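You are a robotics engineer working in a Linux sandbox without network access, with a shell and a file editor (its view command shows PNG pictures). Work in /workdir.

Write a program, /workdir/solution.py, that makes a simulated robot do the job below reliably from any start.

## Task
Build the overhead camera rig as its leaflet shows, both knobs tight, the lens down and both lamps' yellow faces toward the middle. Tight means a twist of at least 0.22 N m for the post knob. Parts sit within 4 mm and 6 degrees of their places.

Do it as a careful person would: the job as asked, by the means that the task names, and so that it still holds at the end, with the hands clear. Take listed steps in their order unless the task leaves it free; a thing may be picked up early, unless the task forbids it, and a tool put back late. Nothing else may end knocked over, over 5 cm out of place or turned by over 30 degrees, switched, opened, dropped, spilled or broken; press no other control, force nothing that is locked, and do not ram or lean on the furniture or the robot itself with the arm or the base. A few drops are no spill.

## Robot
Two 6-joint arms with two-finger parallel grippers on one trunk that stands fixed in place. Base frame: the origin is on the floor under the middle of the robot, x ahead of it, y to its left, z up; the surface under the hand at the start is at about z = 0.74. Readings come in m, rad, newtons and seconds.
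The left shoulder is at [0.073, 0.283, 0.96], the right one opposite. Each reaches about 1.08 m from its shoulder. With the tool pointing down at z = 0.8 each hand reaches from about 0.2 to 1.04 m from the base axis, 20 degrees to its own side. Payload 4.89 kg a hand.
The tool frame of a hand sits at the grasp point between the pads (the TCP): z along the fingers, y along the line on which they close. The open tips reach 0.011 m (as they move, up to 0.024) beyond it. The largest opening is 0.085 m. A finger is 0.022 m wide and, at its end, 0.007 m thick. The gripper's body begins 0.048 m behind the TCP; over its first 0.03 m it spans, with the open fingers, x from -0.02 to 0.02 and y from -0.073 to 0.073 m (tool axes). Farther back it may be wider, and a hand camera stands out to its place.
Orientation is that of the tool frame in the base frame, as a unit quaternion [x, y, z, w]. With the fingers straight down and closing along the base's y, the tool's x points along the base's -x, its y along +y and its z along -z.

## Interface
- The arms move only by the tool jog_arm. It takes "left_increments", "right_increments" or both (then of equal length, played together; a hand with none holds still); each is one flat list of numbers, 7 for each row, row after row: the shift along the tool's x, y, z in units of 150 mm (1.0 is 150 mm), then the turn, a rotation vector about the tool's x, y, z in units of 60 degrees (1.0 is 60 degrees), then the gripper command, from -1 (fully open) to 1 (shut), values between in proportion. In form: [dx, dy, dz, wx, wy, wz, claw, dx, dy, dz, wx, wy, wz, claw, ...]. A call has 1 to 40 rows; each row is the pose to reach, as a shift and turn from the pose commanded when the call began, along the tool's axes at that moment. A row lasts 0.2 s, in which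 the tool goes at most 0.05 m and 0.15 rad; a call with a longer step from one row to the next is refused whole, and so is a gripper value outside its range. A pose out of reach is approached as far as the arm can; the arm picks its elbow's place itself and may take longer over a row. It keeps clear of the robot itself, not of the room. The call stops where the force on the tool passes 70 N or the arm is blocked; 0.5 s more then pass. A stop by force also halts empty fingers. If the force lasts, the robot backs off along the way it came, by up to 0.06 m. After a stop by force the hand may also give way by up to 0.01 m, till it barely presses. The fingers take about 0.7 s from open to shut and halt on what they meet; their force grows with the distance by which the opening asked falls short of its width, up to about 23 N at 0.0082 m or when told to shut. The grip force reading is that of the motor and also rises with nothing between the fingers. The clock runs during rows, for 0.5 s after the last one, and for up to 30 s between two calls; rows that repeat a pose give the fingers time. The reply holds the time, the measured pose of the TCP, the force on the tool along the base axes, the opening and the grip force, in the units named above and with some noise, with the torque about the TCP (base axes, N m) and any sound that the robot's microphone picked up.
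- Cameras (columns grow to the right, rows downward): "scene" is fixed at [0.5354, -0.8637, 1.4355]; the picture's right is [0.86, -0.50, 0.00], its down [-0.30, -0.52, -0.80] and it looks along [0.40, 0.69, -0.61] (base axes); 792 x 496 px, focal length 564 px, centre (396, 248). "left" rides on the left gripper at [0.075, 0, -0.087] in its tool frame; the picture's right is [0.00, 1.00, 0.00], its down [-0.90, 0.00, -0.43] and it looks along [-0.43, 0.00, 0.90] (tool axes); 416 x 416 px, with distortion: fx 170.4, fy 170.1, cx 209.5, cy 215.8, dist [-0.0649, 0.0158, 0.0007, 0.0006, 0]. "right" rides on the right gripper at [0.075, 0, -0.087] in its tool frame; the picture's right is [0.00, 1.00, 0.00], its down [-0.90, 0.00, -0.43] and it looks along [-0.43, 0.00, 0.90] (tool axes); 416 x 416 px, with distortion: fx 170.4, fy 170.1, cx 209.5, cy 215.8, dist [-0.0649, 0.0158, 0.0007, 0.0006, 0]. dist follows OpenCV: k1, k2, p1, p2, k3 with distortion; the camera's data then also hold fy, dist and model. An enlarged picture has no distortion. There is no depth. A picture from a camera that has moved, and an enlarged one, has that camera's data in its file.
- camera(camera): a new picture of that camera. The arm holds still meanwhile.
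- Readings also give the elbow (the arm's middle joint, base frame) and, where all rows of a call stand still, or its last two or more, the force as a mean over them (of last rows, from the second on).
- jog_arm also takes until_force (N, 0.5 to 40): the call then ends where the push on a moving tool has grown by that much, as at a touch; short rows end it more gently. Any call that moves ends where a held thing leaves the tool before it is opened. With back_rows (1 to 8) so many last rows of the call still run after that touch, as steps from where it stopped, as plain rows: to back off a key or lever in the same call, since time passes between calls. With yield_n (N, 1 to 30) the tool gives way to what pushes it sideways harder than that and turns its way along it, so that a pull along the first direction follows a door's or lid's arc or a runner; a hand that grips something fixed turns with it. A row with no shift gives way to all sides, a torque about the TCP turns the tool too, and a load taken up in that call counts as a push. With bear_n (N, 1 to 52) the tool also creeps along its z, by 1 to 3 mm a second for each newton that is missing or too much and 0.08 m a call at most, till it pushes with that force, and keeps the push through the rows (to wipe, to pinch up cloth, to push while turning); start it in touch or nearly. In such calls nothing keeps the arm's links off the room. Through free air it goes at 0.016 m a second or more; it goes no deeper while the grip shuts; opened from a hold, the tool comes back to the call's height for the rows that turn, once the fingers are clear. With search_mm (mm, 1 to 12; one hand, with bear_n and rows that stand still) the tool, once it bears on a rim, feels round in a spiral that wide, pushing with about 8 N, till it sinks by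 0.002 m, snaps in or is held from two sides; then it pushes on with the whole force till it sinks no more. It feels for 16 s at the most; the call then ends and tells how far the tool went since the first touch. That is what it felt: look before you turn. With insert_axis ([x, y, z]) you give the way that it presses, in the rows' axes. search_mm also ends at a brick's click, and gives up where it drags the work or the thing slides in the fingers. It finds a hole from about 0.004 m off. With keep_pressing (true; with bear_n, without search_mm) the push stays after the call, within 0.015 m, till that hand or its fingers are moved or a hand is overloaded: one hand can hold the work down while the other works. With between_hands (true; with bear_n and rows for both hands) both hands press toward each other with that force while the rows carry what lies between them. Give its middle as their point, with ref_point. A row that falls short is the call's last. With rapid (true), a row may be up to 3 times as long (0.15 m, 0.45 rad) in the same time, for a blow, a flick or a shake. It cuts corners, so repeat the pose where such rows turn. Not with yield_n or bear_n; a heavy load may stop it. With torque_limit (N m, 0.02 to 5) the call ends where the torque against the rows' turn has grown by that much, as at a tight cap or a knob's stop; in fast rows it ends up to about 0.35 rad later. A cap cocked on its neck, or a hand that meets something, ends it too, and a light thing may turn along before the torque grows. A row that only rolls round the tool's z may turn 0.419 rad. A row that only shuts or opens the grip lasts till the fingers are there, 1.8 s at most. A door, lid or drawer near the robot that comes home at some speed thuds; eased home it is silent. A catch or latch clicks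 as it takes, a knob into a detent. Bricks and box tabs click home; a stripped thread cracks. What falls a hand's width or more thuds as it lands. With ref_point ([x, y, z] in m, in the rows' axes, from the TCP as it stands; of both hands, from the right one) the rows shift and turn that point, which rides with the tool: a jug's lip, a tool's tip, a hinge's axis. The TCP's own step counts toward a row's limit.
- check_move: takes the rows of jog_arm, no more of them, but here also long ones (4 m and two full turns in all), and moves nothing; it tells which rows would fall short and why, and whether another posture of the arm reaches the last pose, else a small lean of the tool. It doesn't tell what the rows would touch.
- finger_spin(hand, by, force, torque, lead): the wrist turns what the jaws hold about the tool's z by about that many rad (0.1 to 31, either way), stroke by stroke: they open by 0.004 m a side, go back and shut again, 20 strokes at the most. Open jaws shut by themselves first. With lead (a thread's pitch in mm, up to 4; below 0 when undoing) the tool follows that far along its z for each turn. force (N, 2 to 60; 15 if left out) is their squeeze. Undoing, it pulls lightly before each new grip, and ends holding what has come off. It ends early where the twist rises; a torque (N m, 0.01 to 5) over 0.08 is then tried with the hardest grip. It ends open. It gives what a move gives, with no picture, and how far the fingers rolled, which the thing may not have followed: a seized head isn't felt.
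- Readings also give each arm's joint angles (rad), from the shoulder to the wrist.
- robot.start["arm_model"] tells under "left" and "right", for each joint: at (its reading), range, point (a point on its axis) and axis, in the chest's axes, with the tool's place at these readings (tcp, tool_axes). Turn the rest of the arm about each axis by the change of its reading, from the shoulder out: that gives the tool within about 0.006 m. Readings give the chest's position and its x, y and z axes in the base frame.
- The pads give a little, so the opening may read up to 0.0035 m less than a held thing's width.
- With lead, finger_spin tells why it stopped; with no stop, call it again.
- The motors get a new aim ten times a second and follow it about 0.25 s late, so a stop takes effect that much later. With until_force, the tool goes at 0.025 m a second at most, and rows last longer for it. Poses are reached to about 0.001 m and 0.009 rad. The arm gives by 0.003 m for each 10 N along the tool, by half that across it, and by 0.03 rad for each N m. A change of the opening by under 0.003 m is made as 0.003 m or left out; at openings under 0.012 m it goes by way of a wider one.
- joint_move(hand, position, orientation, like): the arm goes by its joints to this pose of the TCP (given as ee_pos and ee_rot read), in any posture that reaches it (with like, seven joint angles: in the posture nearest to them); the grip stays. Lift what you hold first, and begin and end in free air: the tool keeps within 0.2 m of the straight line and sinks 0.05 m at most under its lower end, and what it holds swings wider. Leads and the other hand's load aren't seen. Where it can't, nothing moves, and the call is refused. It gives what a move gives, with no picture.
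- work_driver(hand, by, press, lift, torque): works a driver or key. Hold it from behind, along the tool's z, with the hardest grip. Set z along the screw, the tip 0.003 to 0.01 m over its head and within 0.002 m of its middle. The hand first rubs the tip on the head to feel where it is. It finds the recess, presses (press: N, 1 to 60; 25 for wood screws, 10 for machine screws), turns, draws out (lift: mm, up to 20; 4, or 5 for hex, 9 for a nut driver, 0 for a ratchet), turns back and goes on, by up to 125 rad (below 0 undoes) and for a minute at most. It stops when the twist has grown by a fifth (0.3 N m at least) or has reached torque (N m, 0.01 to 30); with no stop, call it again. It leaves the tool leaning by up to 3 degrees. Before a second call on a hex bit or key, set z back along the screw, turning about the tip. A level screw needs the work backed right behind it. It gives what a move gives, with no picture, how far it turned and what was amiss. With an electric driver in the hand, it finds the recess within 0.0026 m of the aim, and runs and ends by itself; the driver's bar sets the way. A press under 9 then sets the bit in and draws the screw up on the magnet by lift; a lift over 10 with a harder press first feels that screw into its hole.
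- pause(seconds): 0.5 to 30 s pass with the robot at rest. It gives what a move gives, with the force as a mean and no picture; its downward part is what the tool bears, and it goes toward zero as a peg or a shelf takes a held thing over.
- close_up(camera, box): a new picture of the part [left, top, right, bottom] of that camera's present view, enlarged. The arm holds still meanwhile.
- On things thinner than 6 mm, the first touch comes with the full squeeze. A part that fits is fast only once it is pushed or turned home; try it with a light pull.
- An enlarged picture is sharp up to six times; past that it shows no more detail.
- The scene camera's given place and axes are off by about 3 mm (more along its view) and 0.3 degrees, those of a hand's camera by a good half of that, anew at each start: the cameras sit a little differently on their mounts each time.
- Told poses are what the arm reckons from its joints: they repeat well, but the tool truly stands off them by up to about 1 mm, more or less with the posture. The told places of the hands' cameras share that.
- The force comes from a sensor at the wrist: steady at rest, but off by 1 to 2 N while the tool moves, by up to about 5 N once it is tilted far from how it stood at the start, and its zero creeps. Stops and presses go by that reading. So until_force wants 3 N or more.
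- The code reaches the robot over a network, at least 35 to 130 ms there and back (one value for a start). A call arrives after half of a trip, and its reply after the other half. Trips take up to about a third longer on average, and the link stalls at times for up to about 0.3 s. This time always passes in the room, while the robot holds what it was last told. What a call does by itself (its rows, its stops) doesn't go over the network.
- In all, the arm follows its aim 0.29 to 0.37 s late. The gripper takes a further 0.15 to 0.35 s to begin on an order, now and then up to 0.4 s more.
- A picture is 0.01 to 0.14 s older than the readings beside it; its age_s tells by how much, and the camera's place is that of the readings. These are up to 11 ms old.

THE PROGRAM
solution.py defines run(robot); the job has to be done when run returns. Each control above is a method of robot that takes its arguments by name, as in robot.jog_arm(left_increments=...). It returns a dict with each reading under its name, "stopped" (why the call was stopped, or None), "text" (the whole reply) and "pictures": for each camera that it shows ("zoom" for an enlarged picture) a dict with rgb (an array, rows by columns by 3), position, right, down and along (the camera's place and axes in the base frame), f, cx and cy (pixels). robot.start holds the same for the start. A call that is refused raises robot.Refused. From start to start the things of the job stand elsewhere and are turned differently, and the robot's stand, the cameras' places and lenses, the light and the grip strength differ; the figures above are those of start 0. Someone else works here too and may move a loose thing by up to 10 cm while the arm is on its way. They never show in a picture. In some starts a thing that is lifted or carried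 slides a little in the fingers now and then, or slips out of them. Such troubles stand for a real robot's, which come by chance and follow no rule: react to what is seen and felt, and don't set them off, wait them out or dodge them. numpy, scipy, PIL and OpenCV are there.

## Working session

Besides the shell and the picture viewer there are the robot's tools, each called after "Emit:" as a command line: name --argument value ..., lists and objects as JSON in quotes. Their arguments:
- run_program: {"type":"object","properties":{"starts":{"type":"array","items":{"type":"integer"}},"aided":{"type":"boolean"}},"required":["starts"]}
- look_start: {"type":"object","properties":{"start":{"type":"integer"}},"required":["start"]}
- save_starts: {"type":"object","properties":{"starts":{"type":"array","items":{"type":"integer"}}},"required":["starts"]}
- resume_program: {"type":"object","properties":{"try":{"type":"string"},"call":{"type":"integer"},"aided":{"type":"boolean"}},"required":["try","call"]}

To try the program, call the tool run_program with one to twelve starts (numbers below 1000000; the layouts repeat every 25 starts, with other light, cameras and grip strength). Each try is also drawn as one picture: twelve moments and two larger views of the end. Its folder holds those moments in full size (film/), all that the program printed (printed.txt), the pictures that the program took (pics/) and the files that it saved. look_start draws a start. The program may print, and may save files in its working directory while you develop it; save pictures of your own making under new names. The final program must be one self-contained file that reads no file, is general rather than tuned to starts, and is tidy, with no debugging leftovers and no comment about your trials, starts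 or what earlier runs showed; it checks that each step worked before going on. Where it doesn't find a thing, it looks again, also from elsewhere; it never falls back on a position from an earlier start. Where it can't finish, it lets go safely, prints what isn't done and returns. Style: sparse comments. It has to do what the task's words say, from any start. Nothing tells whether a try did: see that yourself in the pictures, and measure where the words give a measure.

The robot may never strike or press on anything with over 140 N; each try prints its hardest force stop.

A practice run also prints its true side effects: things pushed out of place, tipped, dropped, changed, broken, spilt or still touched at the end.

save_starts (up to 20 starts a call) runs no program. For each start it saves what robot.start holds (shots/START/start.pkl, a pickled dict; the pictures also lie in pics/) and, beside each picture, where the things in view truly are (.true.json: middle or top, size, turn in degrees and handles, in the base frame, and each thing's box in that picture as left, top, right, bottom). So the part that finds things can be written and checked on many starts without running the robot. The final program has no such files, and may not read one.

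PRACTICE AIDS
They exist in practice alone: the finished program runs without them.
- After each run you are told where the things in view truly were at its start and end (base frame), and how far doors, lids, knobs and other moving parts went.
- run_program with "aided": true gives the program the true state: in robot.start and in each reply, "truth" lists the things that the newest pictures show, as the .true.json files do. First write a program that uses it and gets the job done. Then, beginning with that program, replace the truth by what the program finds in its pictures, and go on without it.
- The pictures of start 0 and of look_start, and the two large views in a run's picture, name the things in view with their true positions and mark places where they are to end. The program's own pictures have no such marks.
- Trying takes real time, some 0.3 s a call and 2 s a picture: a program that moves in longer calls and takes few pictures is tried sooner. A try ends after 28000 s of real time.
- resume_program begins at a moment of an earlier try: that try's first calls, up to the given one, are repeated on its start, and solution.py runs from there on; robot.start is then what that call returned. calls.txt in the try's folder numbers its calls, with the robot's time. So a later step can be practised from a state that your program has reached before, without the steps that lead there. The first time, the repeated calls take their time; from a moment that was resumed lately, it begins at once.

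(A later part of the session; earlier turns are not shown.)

```bash
cd /workdir && cat src/45_detect.py
```

```text
# ---------------------------------------------------------------- finding parts by colour and outline

COLOURS = ("wood", "red", "yellow", "blue", "pale", "grey", "dark")
CELL = 4 * MM
PLATE = 12 * MM
LEVELS = np.array([4, 10, 17, 25, 35, 48, 63, 76]) * MM
AREA = np.array([[0.54, -0.76], [1.34, 0.68]])
EASIEST_FIRST = ("base", "bar", "camera", "dish", "cradle", "knob", "windscreen", "hood", "post", "lamp", "microphone")


def tones(view):
    light = np.log(view.smooth(0.8) + 8)
    return np.dstack([light[..., 0] - light[..., 1], light[..., 1] - light[..., 2], light[..., 1]])


def wood_tone(views):
    """The commonest hue on the near part of the table, with its usual brightness."""
    spots = patch(np.arange(620, 1000, 5), np.arange(-500, 500, 5), [TABLE / MM])
    pixels = np.vstack([gather(view, tones(view), spots[~view.hidden(spots)])[1] for view in views])
    for spread in (0.2, 0.1, 0.05):
        pixels = pixels[norm(pixels[:, :2] - np.median(pixels[:, :2], axis=0)) < spread]
    return np.median(pixels, axis=0)


def colours(view):
    if view.labels is None:
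        red, yellow, light = np.moveaxis(tones(view) - view.wood, 2, 0)
        wood = (np.abs(red) < 0.08) & (np.abs(yellow) < 0.11) & (light > -0.9) & (light < 0.45)
        tests = [wood, red > 0.35, yellow > 0.3, red < -0.38, light > -0.05, light > -0.62]
        view.labels = np.select(tests, range(len(tests)), len(tests)).astype(np.uint8)
    return view.labels


def bases_among(parts):
    return [part for part in parts if part.kind.name == "base"]


def past_plate(views, parts):
    """The pictures with the base's plate counted as table, so that what has fallen onto it shows."""
    views = [copy(view) for view in views]
    for base, view in itertools.product(bases_among(parts), views):
        view.labels = colours(view) * ~(view.mask([base.body], 2) & painted(colours(view), ("grey",)))
        view.floor = base.kind.shape.solids[0]
    return views


def painted(labels, paint):
    return np.array([name in paint for name in COLOURS])[labels]


def gather(view, image, points):
    """Which points lie in the picture, and the image's values there."""
    uv = np.vstack([np.round(view.project(some)).astype(np.int16) for some in np.array_split(points, 1 + len(points) // 30000)])
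    inside = np.flatnonzero(view.inside(uv, 0)).astype(np.int32)
    return inside, image[uv[inside, 1], uv[inside, 0]]


class Volume:
    """For cells just above the table: what each picture shows there."""

    def __init__(self, views, table, bases):
        self.axes = [np.arange(low, high, CELL) for low, high in AREA.T]
        cells = np.stack(np.meshgrid(*self.axes, TABLE + LEVELS, indexing="ij"), axis=-1, dtype=np.float32)
        self.floors = [(0.0, table.covers(cells[:, :, 0], 5 * MM))]
        self.floors += [(PLATE, base.kind.shape.distance(apply(inverse(base.T), cells[:, :, 0])) < 5 * MM) for base in bases]
        self.size = cells.shape[:3]
        self.views = views
        self.pixels = [gather(view, np.arange(view.size.prod(), dtype=np.int32).reshape(view.size[::-1]),
                              cells.reshape(-1, 3)) for view in views]
        self.share = None

    def count(self, known):
        """The share of the pictures that show each colour in a cell, where no known part is in the way."""
        votes = np.zeros((len(COLOURS) + 1, np.prod(self.size)), np.uint8)
        for view, (inside, pixel) in zip(self.views, self.pixels):
            labels = np.where(view.mask(view.blinds + [part.body for part in known], 2), len(COLOURS), colours(view))
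            votes[labels.ravel()[pixel], inside] += 1
        seen = votes[:-1].sum(0, np.float32)
        self.share = (votes[:-1] / np.maximum(seen, 1.5)).reshape(-1, *self.size)
        self.share[0][seen.reshape(self.size) == 0] = 0.2

    def mean(self, cube, probes, yaw, spots):
        offset = np.round(apply(flat(0, 0, 0, yaw), probes)[:, :2] / CELL).astype(int)
        i, j = (np.clip(spots[:, None, k] + offset[:, k], 0, self.size[k] - 1) for k in (0, 1))
        return cube[i, j, np.searchsorted(LEVELS, probes[:, 2] - 1e-6)].mean(1)

    def propose(self, kind, rest, height, area):
        """Poses at which the part's colours fill its body and the table shows round it, the best first."""
        T = shifted(kind.resting(rest), Z * height)
        reach = np.abs(apply(T, kind.shape.corners)[:, :2]).max(0) + 14 * MM
        probes = np.stack(np.meshgrid(*[np.arange(-r, r, 2 * MM) for r in reach], LEVELS, indexing="ij"), axis=-1)
        local = apply(inverse(T), probes)
        gap = kind.shape.distance(local)
        under = np.minimum.accumulate(gap[..., ::-1], axis=2)[..., ::-1]
        shuffled = np.random.default_rng(0).permutation
        outer = shuffled(probes[(under > 7 * MM) & (under < 12 * MM)])[:60]
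        zones = [(sum(self.share[COLOURS.index(name)] for name in paint),
                  shuffled(probes[(gap < -1.5 * MM) & (local[..., 2] > low * MM) & (local[..., 2] < high * MM)])[:60])
                 for paint, low, high in kind.zones or [(kind.paint, 0, 200)]]
        free = np.minimum(self.share[0] * 2.5, 1)
        near = ndimage.maximum_filter(zones[0][0].max(2), 13) > 0.5
        spots = np.argwhere(near & area)
        whole = 2 * np.pi if kind.zones else np.pi
        yaws = [0.0] if kind.turns > 4 and abs(T[2, 2]) > 0.9 else np.arange(0, whole, 9 * MM / norm(reach))
        best, turn = np.zeros((2, *self.size[:2]))
        for yaw in yaws:
            at = spots[self.mean(zones[0][0], zones[0][1][:8], yaw, spots) > 0.35]
            filled = np.prod([self.mean(*zone, yaw, at) for zone in zones], axis=0) ** (2 / len(zones))
            score = filled * self.mean(free, outer, yaw, at)
            better = score > best[tuple(at.T)]
            best[tuple(at[better].T)], turn[tuple(at[better].T)] = score[better], yaw
        tops = np.argwhere((best == ndimage.maximum_filter(best, 9)) & (best > max(0.05, 0.3 * best.max())))
        tops = tops[np.argsort(-best[tuple(tops.T)])]
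        return [flat(self.axes[0][i], self.axes[1][j], TABLE, turn[i, j]) @ T for i, j in tops]


def views_of(kind, T, views, most=6):
    """The pictures that show the most of a part."""
    points = apply(T, kind.shape.balls[:, :3])
    shown = [np.mean(view.inside(view.project(points), 6) & ~view.hidden(points))
             / norm(points.mean(0) - view.eye) for view in views]
    return [views[k] for k in np.argsort(shown)[::-1][:most] if shown[k] > 0.25 * max(shown)]


def unlike(kind, shape):
    return any(other.shape is shape and set(other.paint).isdisjoint(kind.paint) for other in KINDS.values())


def colour_match(kind, T, views, others=()):
    """How well the part's paint fills its outline and ends there, and how well its marks show (-1 to 1)."""
    fill, rim, marks = np.zeros(2), np.zeros(2), np.zeros(2)
    under = [unlike(kind, shape) and apply(U, shape.core.corners)[:, 2].max() < apply(T, kind.middle)[2] for shape, U in others]
    for view in views:
        paint = painted(colours(view), kind.paint)
        labels = colours(view) * (paint | ~view.mask(itertools.compress(others, under), 1))
        shown = ~view.mask(view.blinds + [body for body, low in zip(others, under) if not low], 1)
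        grow = max(1, round(1.5 * MM * view.f[0] / norm(apply(T, kind.middle) - view.eye)))
        body = [(kind.shape, T)]
        inner, outer = view.mask(body) & shown, view.mask(body, 4 * grow) & ~view.mask(body, grow) & shown
        fill += np.sum(paint[inner] + 0.5 * (~paint[inner] & (labels[inner] > 0))), inner.sum()
        rim += np.sum((labels[outer] == 0) + 0.6 * (~paint[outer] & (labels[outer] > 0))), outer.sum()
        for colour, points in kind.marks:
            points = points[~kind.shape.hides(apply(inverse(T), view.eye), points, 0.0)]
            points = apply(T, points)
            label = gather(view, labels, points[~view.hidden(points, others)])[1]
            marks += np.sum(np.where(label == COLOURS.index(colour), 1, -1)), len(label)
    return fill[0] / (fill[1] + 1), rim[0] / (rim[1] + 1), marks[0] / (marks[1] + 6)


def rated(kind, fit, views, others):
    T = right_way_round(kind, fit.T, views, others) if fit.score > 0.3 else fit.T
    if T is not fit.T:
        fit = refine_edges(kind.shape, T, views, pose(None, apply(T, kind.middle)), [0.5 * MM] * 3 + [0.002] * 3, others)
    fill, rim, marks = colour_match(kind, fit.T, views, others)
    return Part(kind, fit.T, fit.score * (fit.count > 20) * fill * rim * (1 + 0.3 * marks))


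def fit_resting(kind, T, views, others=(), span=6 * MM, flips=True, rise=0.7 * MM, tilt=1e-4):
    """Fits a part that lies on a level, either way round where that makes a difference; the better one first."""
    extent = T[:3, :3] * (kind.shape.bounds[1] - kind.middle)
    long = extent[:2, np.argmax(norm(extent[:2].T))]
    frame = flat(*apply(T, kind.middle), np.arctan2(long[1], long[0]))
    spun = kind.turns == ROUND and abs(T[2, 2]) > 0.9
    turn = 0 if spun else np.pi / 5 if kind.turns == 5 else min(1.5 * span / norm(long), 0.5)
    sigmas = [0.02, 0.02, rise, tilt, tilt, 1e-4 if spun else 0.5]
    starts = [T]
    if flips and (kind.turns == 1 or abs(T[2, 2]) < 0.9):
        starts.append(frame @ flat(0, 0, 0, np.pi) @ inverse(frame) @ T)
    found = []
    for start in starts:
        slim = kind.name in ("post", "bar")
        fit = fit_edges(kind.shape, start, views, frame, [0 if slim else span, span, 0, 0, 0, turn], sigmas, others)
        if slim:
            along = fit.T @ inverse(start) @ frame
            fit = fit_edges(kind.shape, fit.T, views, along, [span + 25 * MM, 0, 0, 0, 0, 0], sigmas, others)
        found.append(rated(kind, fit, views, others))
    return sorted(found, key=lambda part: -part.score)


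def jiggled(kind, T, size, chance):
    """A pose, and many others at random round it."""
    frame = pose(None, apply(T, kind.middle))
    sizes = np.repeat([size, size / max(0.018, norm(kind.shape.bounds[1] - kind.middle) / 2)], 3)
    return frame @ twist(np.vstack([np.zeros(6), chance.normal(0, sizes, (500, 6))])) @ inverse(frame) @ T


def fit_leaning(kind, T, views, others):
    """Fits a part that may lie any way on others, by ever smaller random moves from a pose."""
    chance, shape = np.random.default_rng(0), kind.shape
    probes = kind.middle + 0.92 * (chance.permutation(shape.corners)[:80] - kind.middle)
    paints = [np.where(view.mask([*view.blinds, *others]), 0.6, painted(colours(view), kind.paint)).astype(np.float32) for view in views]
    highest = apply(T, shape.corners)[:, 2].min() + 0.025
    for size in 0.8 ** np.arange(10):
        poses = jiggled(kind, T, size * 7 * MM, chance)
        low = apply(poses, shape.corners)[..., 2].min(1)
        poses[:, 2, 3] += np.clip(low, TABLE, highest) - low
        votes, fill = np.zeros((2, len(poses)))
        for view, paint in zip(views, paints):
            pixels = size * 3 * MM * view.f[0] / norm(apply(T, kind.middle) - view.eye)
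            votes += edge_votes(view, poses, *visible_edges(shape, T, view, others, most=80), np.clip(round(pixels), 1, 6))
            fill += sample(paint, view.project(apply(poses, probes))).mean(1)
        T = poses[np.argmax(votes * fill ** 6)]
    half, sigmas = shape.bounds[1] - kind.middle, [0.01] * 3 + [0.1] * 3
    T = refine_edges(shape, T, views, T @ pose(None, kind.middle), sigmas, others).T
    fit = fit_edges(shape, T, views, T @ pose(None, kind.middle), [*0.3 * half * (half > 0.06), 0, 0, 0], sigmas, others)
    part = rated(kind, fit, views, others)
    part.askew = True
    return part


def paint_share(kind, cells, views, known):
    """For points in the room, the share of the pictures with a free view of them that show a kind's paint there."""
    alike = [part.body for part in known if not unlike(kind, part.kind.shape)]
    votes = np.zeros((len(views), len(cells)), np.int8)
    for view, vote in zip(views, votes):
        image = (2 * painted(colours(view), kind.paint) - 1) * ~view.mask(view.blinds + alike, 2)
        inside, values = gather(view, image, cells)
        vote[inside] = values
    likely = np.flatnonzero(np.sum(votes > 0, axis=0) > np.maximum(2, 0.4 * np.sum(votes < 0, axis=0)))
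    for view, vote in zip(views, votes):
        vote[likely[view.hidden(cells[likely], [part.body for part in known])]] = 0
    share = np.zeros(len(cells))
    share[likely] = np.sum(votes[:, likely] > 0, axis=0) / np.maximum(np.abs(votes[:, likely]).sum(0), 4)
    return share


def stray_poses(kind, base, views, known):
    """Poses in which a part that has fallen onto the rig would fill the room that shows its paint."""
    pitch, first, chance = 5 * MM, np.array([-0.3, -0.18, 0.005]), np.random.default_rng(0)
    cells = np.stack(np.meshgrid(*[np.arange(low, high, pitch) for low, high in zip(first, (0.3, 0.18, 0.31))], indexing="ij"), axis=-1)
    share = paint_share(kind, apply(base.T, cells.reshape(-1, 3)), views, known).reshape(cells.shape[:3]) ** 3
    probes = chance.uniform(*kind.shape.bounds + [[-0.015], [0.015]], (4000, 3))
    gaps = kind.shape.distance(probes)
    inner, outer = probes[gaps < -MM][:60], probes[(gaps > 7 * MM) & (gaps < 0.015)][:60]

    def match(poses):
        within, around = (ndimage.map_coordinates(share, ((apply(poses, points) - first) / pitch).T, order=1).mean(0)
                          for points in (inner, outer))
        return within - 0.6 * around

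    spots, found = cells[share > 0.5], []
    for _ in range(6 if len(spots) else 0):
        poses = random_turns(5000, chance) @ pose(None, -kind.middle)
        poses = shifted(poses, chance.choice(spots, len(poses)))
        for size in 0.8 ** np.arange(10):
            poses = jiggled(kind, poses[match(poses).argmax()], size * 0.02, chance)
        if match(poses).max() > 0.15:
            found.append(base.T @ poses[match(poses).argmax()])
    return found


def overlap(a, b):
    depth = 8 * MM if a.askew else 2 * MM
    return any(other.kind.shape.distance(apply(inverse(other.T) @ one.T, one.kind.shape.balls[:, :3])).min() < -depth
               for one, other in ((a, b), (b, a)))


def detect(views, table, wanted, known, toppled=False):
    """The best matches for a list of kinds, clear of the known parts and of each other."""
    views = past_plate(views, known)
    volume = Volume(views, table, bases_among(known))
    taken, missing = [], list(wanted)
    for least, most in ((0.4, 8), (0.22, 24)):
        for kind in [KINDS[name] for name in EASIEST_FIRST if KINDS[name] in missing]:
            volume.count(known + taken)
            others = [part.body for part in known + taken]
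            guesses = []
            for rest, floor in itertools.product(kind.rests if toppled else kind.rests[:1], volume.floors):
                poses = [(T, views_of(kind, T, views)) for T in volume.propose(kind, rest, *floor)[:most]]
                matches = [(np.prod(colour_match(kind, T, best, others)[:2]), T, best) for T, best in poses]
                guesses += sorted(matches, key=lambda guess: -guess[0])[:8 if rest is kind.rests[0] else 3]
            found = []
            for match, T, best in sorted(guesses, key=lambda guess: -guess[0]):
                sure = [part for part in found if part.score > 0.45]
                if match < 0.25 or (len(sure) >= missing.count(kind) and not toppled):
                    break
                if toppled or not any(overlap(Part(kind, T), other) for other in sure):
                    found.append(fit_resting(kind, T, best, others)[0])
            if toppled and sum(part.score > 0.5 for part in found) < missing.count(kind):
                poses = [T for _, T, _ in sorted(guesses, key=lambda guess: -guess[0])[:6]]
                for T in poses + [T for base in bases_among(known) for T in stray_poses(kind, base, views, known + taken)]:
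                    found.append(fit_leaning(kind, T, views_of(kind, T, views), others))
                    found[-1].score *= 0.85
            for part in sorted(found, key=lambda part: -part.score):
                if kind in missing and part.score > least and not any(overlap(part, other) for other in known + taken):
                    taken.append(part)
                    missing.remove(kind)
    return taken


class Table:
    """The top's outline, and how far each place lies from the things on it that are no parts of the rig."""
    STEP = 10 * MM

    def __init__(self):
        axes = [np.arange(low, high, self.STEP) for low, high in AREA.T] + [TABLE + np.arange(0.005, 0.34, self.STEP)]
        self.cells = np.stack(np.meshgrid(*axes, indexing="ij"), axis=-1)
        self.gaps = np.ones(self.cells.shape[:3])
        self.front, self.back = AREA[:, 0]
        self.sides = None

    def map_outline(self, views):
        floor = self.cells[:, :, 0].reshape(-1, 3) * [1, 1, 0] + Z * TABLE
        wood, seen = np.zeros((2, len(floor)))
        for view in views:
            inside, label = gather(view, np.where(view.mask(view.blinds, 2), -1, colours(view).astype(int)), floor)
            wood[inside] += label == 0
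            seen[inside] += label >= 0
        top = ndimage.binary_opening((wood > 0.7 * seen).reshape(self.cells.shape[:2]), np.ones((4, 4)))
        corners = floor[top.ravel(), :2]
        self.sides = ConvexHull(corners).equations
        self.front, self.back = np.percentile(corners[:, 0], [0.5, 99.5]) + [-self.STEP, self.STEP]

    def inside(self, points):
        return self.STEP / 2 - (points[..., :2] @ self.sides[:, :2].T + self.sides[:, 2]).max(-1)

    def covers(self, points, margin=0.0):
        return self.inside(points) > margin

    def map_clutter(self, views, parts):
        points = self.cells.reshape(-1, 3)
        wood, other = np.zeros((2, len(points)))
        for view in views:
            masked = view.mask(view.blinds + [part.body for part in parts], 4)
            inside, label = gather(view, np.where(masked, -1, colours(view).astype(int)), points)
            wood[inside] += label == 0
            other[inside] += label > 0
        wood, other = wood.reshape(self.gaps.shape), other.reshape(self.gaps.shape)
        foot = (other[..., 0] >= 2) & (wood[..., 0] < 0.25 * other[..., 0]) & self.covers(self.cells[:, :, 0], self.STEP)
        foot = ndimage.binary_opening(foot, np.ones((2, 2)))
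        solid = np.logical_and.accumulate(wood < 0.25 * other + 0.1, axis=2) & foot[..., None]
        solid[..., 8:] = ndimage.binary_opening(solid[..., 8:], np.ones((3, 3, 1)))
        solid[..., :4] |= ndimage.binary_dilation(foot)[..., None]
        self.gaps = (ndimage.distance_transform_edt(~solid) - 0.7) * self.STEP if solid.any() else np.ones(solid.shape)

    def clutter(self, points):
        index = (points - self.cells[0, 0, 0]) / self.STEP
        above = np.maximum(points[..., 2] - self.cells[0, 0, -1, 2], 0)
        return ndimage.map_coordinates(self.gaps, np.moveaxis(index, -1, 0), order=1, mode="nearest") + above / 2

    def distance(self, points):
        """To the top, which may be thick, to the wall behind it and to the clutter."""
        ahead, above = self.front - points[..., 0], points[..., 2] - TABLE
        top = np.hypot(np.maximum(ahead, 0), np.maximum(above, 0)) + np.minimum(np.maximum(ahead, above), 0)
        return np.minimum(np.minimum(top, self.back - points[..., 0]), self.clutter(points))
```

```bash
cd /workdir && cat src/60_layout.py
```

```text
# ---------------------------------------------------------------- the leaflet, and where things are to go

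LIFT = 0.03
HOVER = 0.014
SAG = 4 * MM
STRETCH = 8 * MM
EASY = 2.2


@dataclass(eq=False)
class Seat:
    kind: Kind
    on: "Seat"
    T: np.ndarray
    part: Part = None
    studs: tuple = ()
    tight: bool = False

    @property
    def done(self):
        return self.part is not None and (self.tight or self.kind.name != "knob")

    def nominal(self, base):
        return base if self.on is None else self.on.nominal(base) @ self.T

    @property
    def rise(self):
        return self.kind.depth * MM + HOVER


def leaflet():
    """The seats in the order of the steps. On the base, x points to the right and y to the back."""
    def seat(name, on, x, y, z, yaw=0):
        seats.append(Seat(KINDS[name], on, flat(x * MM, y * MM, z * MM, yaw * DEG)))
        return seats[-1]

    seats = []
    base = seat("base", None, 0, 0, 0)
    seat("dish", base, 0, 20, 12)
    lamps = [seat("lamp", base, side * 105, -35, 12, -side * 90) for side in (-1, 1)]
    for lamp in lamps:
        seat("hood", lamp, 0, 0, 52)
    posts = [seat("post", base, side * 150, 20, 12) for side in (-1, 1)]
    bar = seat("bar", base, 0, 20, 182)
    bar.studs = posts
    for post in posts:
        seat("knob", post, 0, 0, 180)
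    seat("camera", seat("cradle", bar, 0, 0, 10), 0, 0, -14)
    seat("windscreen", seat("microphone", bar, 100, 0, 10), 0, 0, 40)
    return seats


SOCKETS = np.array([[-150, 20, 28], [150, 20, 28]]) * MM
SIDES = (1, -1)
PUSHERS = np.array([pose(rot(heading * DEG * Z) @ rot(-pitch * DEG * Y) @ DOWN @ rot(roll * DEG * Z))
                    for heading in range(-50, 51, 10) for pitch in (20, 40, 50, 58, 66) for roll in range(-150, 151, 30)])


def shoulder_distance(points):
    return np.min([norm((points - shoulder(side))[..., :2]) for side in SIDES], axis=0)


def is_upright(tools):
    return tools[..., 2, 2] < -0.999


def gap_between(part, others):
    balls = part.kind.shape.balls
    return gap_to_parts(apply(part.T, balls[:, :3]), balls[:, 3], others)


def gap_to_lane(part, lane):
    balls = part.kind.shape.balls
    local = np.abs(apply(inverse(lane), apply(part.T, balls[:, :3]))[..., :2])
    gaps = (norm(np.maximum(local - [0.17, 0.07], 0)) - balls[:, 3]).min(1)
    return min(gaps[-1] - (6 * MM if part.kind.name == "bar" else 0), gaps.min() + 6 * MM)


@dataclass
class Staging:
    cost: float = np.inf
    carries: list = ()
    place: np.ndarray = None


@dataclass
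class Nudge:
    """The tool comes to the start, goes on till it touches a part, and makes the swing with that."""
    cost: float = np.inf
    side: int = 0
    start: np.ndarray = None
    touch: np.ndarray = None
    swing: np.ndarray = None


class Layout:
    """What stands where, and plans that follow from that."""

    def __init__(self):
        self.table = Table()
        self.parts = []
        self.seats = leaflet()
        self.traces = {}
        self.lane = []

    @property
    def base(self):
        return self.seats[0].part

    @property
    def site(self):
        """Where the base is to stand: at the end of its lane while it has yet to slide along that."""
        return self.lane[-1] if len(self.lane) else self.base.T

    @property
    def rig(self):
        return [seat.part for seat in self.seats if seat.part]

    @property
    def loose(self):
        return [part for part in self.parts if part not in self.rig]

    @property
    def missing(self):
        return [kind for kind in KINDS.values() for _ in range(kind.count - sum(p.kind is kind for p in self.parts))]

    def seat_for(self, part):
        """The open seat of a part's kind that its twin serves worst."""
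        twins = [other for other in self.loose if other.kind is part.kind and other is not part]
        seats = [seat for seat in self.seats[::-1] if seat.kind is part.kind and not seat.part]
        return max(seats, key=lambda seat: any(self.direct(twin, seat).cost > 2 for twin in twins))

    def besides(self, part):
        return [other for other in self.parts if other is not part]

    def forget(self, part):
        self.parts = self.besides(part)
        self.traces[part.kind] = part.middle

    def move(self, part, T):
        """Gives a part a new pose, and with it all that is mounted on it."""
        for seat in self.seats:
            if seat.part and seat.on and seat.on.part is part:
                self.move(seat.part, T @ inverse(part.T) @ seat.part.T)
        part.T = trued(T)

    def at_step(self, seat, part):
        """The rig and the other loose parts as they will stand when it is this seat's turn."""
        earlier = self.seats[:self.seats.index(seat)]
        gone = [kind for kind in KINDS.values() if all(s in earlier for s in self.seats if s.kind is kind)]
        rig = [Part(s.kind, s.nominal(self.site)) for s in self.seats if s in earlier or s.part]
        return rig, [other for other in self.loose if other is not part and other.kind not in gone]

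    def takes(self, part, T, parts, allowed=None):
        return {side: access(side, part.kind, T, LIFT, self.table, parts, stretch=STRETCH,
                             allowed=None if allowed is None else np.isfinite(allowed[side].costs)) for side in SIDES}

    def effort(self, part, T, parts):
        return min((take.costs + grips_of(part.kind).costs).min() for take in self.takes(part, T, parts).values())

    def puts(self, seat, rig, loose):
        supports = [part for part in rig if part.kind is seat.on.kind]
        allowed = is_upright(grips_of(seat.kind).poses) if seat.kind.name == "knob" else None
        return {side: access(side, seat.kind, seat.nominal(self.site), seat.rise, self.table, rig + loose, supports, allowed)
                for side in SIDES}

    @staticmethod
    def carry(kind, takes, puts):
        return min((best_carry(side, kind, takes[side], puts[side]) for side in SIDES), key=lambda carry: carry.cost)

    def direct(self, part, seat):
        rig, loose = self.at_step(seat, part)
        puts = self.puts(seat, rig, loose)
        return self.carry(part.kind, self.takes(part, part.T, rig + loose, puts), puts)

    def order_twins(self):
        """Of two like seats, the one farther from the parts comes first, so that the other is not in the way."""
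        def rank(seat):
            places = [part.middle for part in self.parts if part.kind is seat.kind]
            return list(KINDS).index(seat.kind.name), -norm(seat.nominal(self.base.T)[:3, 3] - np.mean(places, axis=0))
        self.seats = sorted(self.seats, key=rank)

    def pairing(self, kind):
        """The open seats of a kind, each with the loose part that suits it best and the direct carry."""
        seats = [seat for seat in self.seats if seat.kind is kind and not seat.part]
        parts = [part for part in self.loose if part.kind is kind]
        carries = {(seat, part): self.direct(part, seat) for seat in seats for part in parts}
        order = min(itertools.permutations(parts), key=lambda order: sum(
            min(carries[pair].cost, 4) * weight for pair, weight in zip(zip(seats, order), (1.05, 1))))
        return [(seat, part, carries[seat, part]) for seat, part in zip(seats, order)]

    def shut_in(self, part, seat):
        """Whether the rig will be in the way of the hand that fetches a part when its turn comes."""
        if part.middle[0] > self.base.middle[0] and self.direct(part, seat).cost > 2:
            return True
        return self.effort(part, part.T, sum(self.at_step(seat, part), [])) > 1.5

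    def free_places(self, part, goal, parts, rest):
        """Poses on the table with room round them, the handiest first."""
        kind, parts = part.kind, parts + [Part(self.base.kind, T) for T in self.lane[::2]]
        spots = np.array(list(itertools.product(np.arange(0.63, 1.0, 0.015), np.arange(-0.62, 0.5, 0.02))))
        turns = kind.turns if abs(rot(rest)[2, 2]) > 0.9 else 1
        yaws = [0.0] if turns > 4 else np.arange(0, 2 * np.pi / turns, np.pi / 6)
        turned = twist(np.outer(yaws, [0, 0, 0, 0, 0, 1])) @ kind.resting(rest)
        places = shifted(np.tile(turned, (len(spots), 1, 1)), np.repeat(np.c_[spots, np.full(len(spots), TABLE)], len(yaws), 0))
        balls = kind.shape.balls[::1 + len(kind.shape.balls) // 50]
        centres = apply(places, np.vstack([balls[:, :3], kind.shape.corners[:4]]))
        radii = np.r_[balls[:, 3], np.zeros(4)]
        middles = apply(places, kind.middle[None])[:, 0]
        keep = self.table.covers(centres, 8 * MM).all(1) & (shoulder_distance(middles) < 0.9)
        places, centres, middles = places[keep], centres[keep], middles[keep]
        room = np.minimum(gap_to_parts(centres, radii, parts), self.table.clutter(centres).min(1) - 0.02)
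        costs = 25 * np.maximum(0.05 - room, 0) + 0.7 * norm(middles - part.middle) + 0.7 * norm(middles - goal[:3, 3])
        costs += 5 * np.maximum(0.67 - middles[:, 0], 0) + 5 * np.maximum(shoulder_distance(middles) - 0.8, 0)
        costs[room < 0.014] = np.inf
        while len(costs) and np.isfinite(costs.min()):
            k = costs.argmin()
            there = Part(kind, places[k])
            if gap_between(there, parts) < 0.014 or (len(self.lane) and gap_to_lane(there, self.lane) < 0.018):
                costs[k] = np.inf
                continue
            yield costs[k], places[k]
            alike = np.sum(places[:, :3, :3] * places[k, :3, :3], axis=(1, 2)) > 2.9
            costs[(norm(middles - middles[k]) < 0.05) & alike] = np.inf
            costs += 0.15 * alike + 0.15 * (norm(middles - middles[k]) < 0.05)

    def staging(self, part, seat, keep_out=()):
        """The cheapest way to set a part down out of the way, lying so that it can later go to its seat."""
        rig, loose = self.at_step(seat, part)
        kind, now = part.kind, self.besides(part)
        takes, puts = self.takes(part, part.T, now), self.puts(seat, rig, loose)
        best = Staging()
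        if not any(np.isfinite(take.costs).any() for take in takes.values()):
            return best
        rests = [(rest, 1) for rest in kind.rests[:kind.rest_of(part.T) + 1]]
        for rest, hands in rests[:1] + [(kind.rests[0], 2)] * (len(rests) > 1) + rests[1:]:
            usual = rest is kind.rests[0]
            places = self.free_places(part, seat.nominal(self.site), [*now, *keep_out], rest)
            for tried, (cost, place) in enumerate(itertools.islice(places, 8 if hands == 2 else 60 if usual else 24)):
                if best.cost < hands ** 2 + 0.15 * tried:
                    break
                lands = self.takes(part, shifted(place, Z * SAG * (not usual)), now, takes if hands == 1 else None)
                carries = [self.carry(kind, takes, lands)] if hands == 1 else self.handover(part, takes, lands)
                cost += sum(carry.cost for carry in carries) if carries else np.inf
                if cost < best.cost:
                    later = self.carry(kind, self.takes(part, place, rig + loose, puts), puts).cost
                    best = min(best, Staging(cost + (later if usual else min(later, 4)), carries, place), key=lambda way: way.cost)
            if best.carries:
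                break
        return best

    def handover(self, part, takes, lands):
        """Two carries that turn a part over: one hand lifts it, and the other takes it from that in the air."""
        grips, back = grips_of(part.kind), inverse(part.T)
        pairs = []
        for side in SIDES:
            first, second = grips.costs + takes[side].costs, grips.costs + lands[-side].costs
            for i, j, turn in itertools.product(cheapest(first, 24), cheapest(second, 40), part.kind.symmetries[:6]):
                given, taken = back @ takes[side].tools[i], turn @ grips.poses[j]
                if -0.8 < given[:3, 2] @ taken[:3, 2] < 0.5:
                    pairs.append((first[i] + second[j], side, i, j, given, taken))
        fitting = (pair for pair in sorted(pairs, key=lambda pair: pair[0])
                   if hands_pass(pair[4], grips.widths[pair[2]], pair[5], grips.widths[pair[3]]))
        for cost, side, i, j, given, taken in itertools.islice(fitting, 8):
            T = meeting(part.kind, {side: given, -side: taken}, self.table, self.besides(part))
            if T is not None:
                return [Carry(cost, side, grips.widths[i], takes[side].tools[i], takes[side].openings[i], T @ given),
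                        Carry(1.0, -side, grips.widths[j], T @ taken, grips.widths[j] + SLACKS[1], lands[-side].tools[j])]
        return []

    def hindrances(self, part, seat):
        """Small groups of loose parts that may be what bars the grips on a part, or takes up the room for it."""
        others = [other for other in self.loose if other is not part]
        free, *with_each = (np.concatenate([take.costs for take in self.takes(part, part.T, self.rig + group).values()])
                            for group in [[]] + [[other] for other in others])
        hems = [{other for other, costs in zip(others, with_each) if np.isinf(costs[k])} for k in cheapest(free, 60)]
        hems += [{other for other in others if gap_between(part, [other]) < gap} for gap in (0.01, 0.025, FAR)]
        places = itertools.islice(self.free_places(part, seat.nominal(self.site), self.rig, part.kind.rests[0]), 60)
        crowds = [{other for other in others if gap_between(Part(part.kind, T), [other]) < 0.03} for _, T in places]
        groups = dict.fromkeys(tuple(other for other in others if other in hem | crowd) for hem in hems for crowd in [set(), *crowds])
        return sorted(filter(None, groups), key=len)[:10] if np.isfinite(free).any() else []

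    def clearing(self, part):
        """A loose part that keeps a part from being moved, with a way to set it down elsewhere."""
        seat = self.seat_for(part)
        for group in self.hindrances(part, seat):
            thinned = copy(self)
            thinned.parts = [other for other in self.parts if other not in group]
            place = thinned.staging(part, seat).place
            for other in group if place is not None else ():
                keep_out = [Part(part.kind, place), Part(self.base.kind, flat(*part.middle))]
                staging = self.staging(other, self.seat_for(other), keep_out)
                if staging.carries:
                    return other, staging
        return part, Staging()

    def turns_to_take(self, part, pivot, sense):
        """The steps by which a part has to swing about a pivot before it can be taken, if the way is free."""
        others, swings = self.besides(part), []
        for angle in np.arange(1, 11) * sense * 11 * DEG:
            swings.append(flat(*pivot, angle) @ flat(*-pivot))
            there = Part(part.kind, swings[-1] @ part.T)
            if gap_between(there, others) < min(0.01, gap_between(part, others)) or not self.table.covers(there.middle[None], 0.025)[0]:
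                break
            if self.effort(part, there.T, others) < EASY:
                return swings
        return []

    def nudge(self, part):
        """The best push with shut fingers on an end of a part that turns it toward where it can be taken."""
        core, balls, best = part.kind.shape.core, hand_balls(0), Nudge()
        middle, tips = apply(part.T, core.middle), balls[balls[:, 3] < 0.005, :3]
        halves = sorted((part.T[:3, :3] * core.half).T * [1, 1, 0], key=norm)[1:]
        if self.effort(part, part.T, self.besides(part)) < EASY:
            return best
        for (along, across), end, sense in itertools.product((halves, halves[::-1]), (1, -1), (1, -1)):
            out, lever = end * unit(along), max(norm(along) - 9 * MM, 6 * MM)
            swings = self.turns_to_take(part, middle - out * (0.4 * norm(halves[1])) ** 2 / lever, sense)
            if not swings:
                continue
            way = sense * np.cross(Z, out)
            spot = middle + lever * out - norm(across) * way
            touches = shifted(PUSHERS, spot - 0.03 * way - tip(0) * PUSHERS[:, :3, 2])
            lowest = apply(touches, tips)[..., 2].min(1) - 3.5 * MM
            touches[:, 2, 3] += max(middle[2] - 6 * MM, TABLE + 3 * MM) - lowest
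            for _ in range(4):
                touches = shifted(touches, np.outer(gap_to_parts(apply(touches, balls[:, :3]), balls[:, 3], [part]), way))
            short = ((spot - apply(touches, tips)) @ way).min(1)
            starts = shifted(touches, -0.01 * way)
            for side, (done, swing) in itertools.product(SIDES, enumerate(swings[:2])):
                costs = len(swings) - done + np.where(short < 0.018, 30 * short, np.inf)
                for tools, parts in ((starts, self.parts), (swing @ touches, self.besides(part))):
                    costs += 0.3 * tool_access(side, tools, np.zeros(len(tools)), 0.0, self.table, parts, stretch=STRETCH, slacks=[0])[0]
                k = costs.argmin()
                best = min(best, Nudge(costs[k], side, starts[k], touches[k], swing), key=lambda nudge: nudge.cost)
        return best

    def base_way(self, awkward):
        """Poses through which to slide the base so that its knobs come within reach, and what lies in that way."""
        start = pulled = self.base.T
        along = start[:3, 0] * -np.sign(start[0, 0])
        while shoulder_distance(apply(pulled, SOCKETS)).max() > 0.985 and abs(along[0]) > 0.5:
            pulled = shifted(pulled, 0.02 * along)
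        yaws = [turn + tilt * DEG for turn in (np.pi / 2, -np.pi / 2) for tilt in (-6, 0, 6)
                if abs(wrap(turn - yaw_of(start))) < 2.1]
        goals = np.array([start] + [flat(x, y, start[2, 3], yaw) for x in np.arange(0.74, 0.88, 0.01)
                                    for y in np.arange(-0.16, 0.13, 0.01) for yaw in yaws])
        knobs = apply(goals, SOCKETS)
        goals = goals[(shoulder_distance(knobs).max(1) < 0.853) & (shoulder_distance(knobs.mean(1)) < 0.88)]
        outline = np.c_[rectangle(170, 70, 6) * MM]
        options = []
        for goal in goals:
            way = np.concatenate([between(start, pulled, np.linspace(0, 1, 4)), between(pulled, goal, np.linspace(0, 1, 9))])
            corners = apply(way, outline)
            if self.table.covers(corners, 5 * MM).all() and self.table.clutter(corners).min() > 0.012:
                travel = norm(corners[-1] - corners[0]).max()
                gaps = [gap_to_lane(part, way) for part in self.loose] if travel > MM else []
                blockers = [part for part, gap in zip(self.loose, gaps) if gap < 0.014]
                tight = sum(30 * (0.03 - gap) for gap in gaps if 0.014 <= gap < 0.03)
                strain = 50 * max(0.0, shoulder_distance(apply(goal, SOCKETS)).max() - 0.845)
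                moves = sum(1 + 0.5 * (part.kind.name == "bar") + 2 * (part in awkward) for part in blockers)
                options.append((moves + 4 * travel + tight + strain, pulled, way, blockers))
        if not options:
            raise Trouble("the base cannot be brought within reach")
        return min(options, key=lambda option: option[0])[1:]

    def socket_grips(self, side, socket, way):
        """Tool poses along the way, and what each grip costs up to each of its poses."""
        grips = make_grips(self.base.kind.shape, [Pinch(SOCKETS[socket] / MM, axis, 30.8, (9, 5)) for axis in (X, Y)])
        tools = way[:, None] @ grips.poses
        costs, openings = (values.reshape(tools.shape[:2]) for values in tool_access(
            side, tools.reshape(-1, 4, 4), np.tile(grips.widths, len(way)), 0.0, self.table, self.besides(self.base)))
        roll = solve_joints(side, tools)[0][..., 5]
        costs[1:][np.abs(np.diff(roll, axis=0)) > 1] = np.inf
        return tools, np.maximum.accumulate(costs + grips.costs, axis=0), openings

    def drag(self, goal, hands):
        """For the longest stretch toward the goal that one hold allows: each side's tool poses and openings."""
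        way = between(self.base.T, goal, np.linspace(0, 1, 7))
        grips = {key: self.socket_grips(*key, way) for key in itertools.product(SIDES, (0, 1))}
        teams = [((1, 0), (-1, 1)), ((1, 1), (-1, 0))] if hands == 2 else [(key,) for key in grips]
        for last in range(len(way) - 1, 0, -1):
            options = []
            for team in teams:
                for choice in itertools.product(*[cheapest(grips[key][1][last], 8) for key in team]):
                    cost = sum(grips[key][1][last, k] for key, k in zip(team, choice))
                    options.append((cost, {key[0]: (grips[key][0][:last + 1, k], grips[key][2][:last + 1, k])
                                           for key, k in zip(team, choice)}))
            for cost, holds in sorted(options, key=lambda option: option[0]):
                bodies = [arm_balls(side, solve_joints(side, np.concatenate([tools, backed(tools)]))[0], hand_balls(60))
                          for side, (tools, _) in holds.items()]
                if hands == 1 or gap_to_balls(*bodies[0], *bodies[1]).min() > 0.03:
                    return way[:last + 1], holds
        raise Trouble("the base cannot be taken by its sockets")
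```

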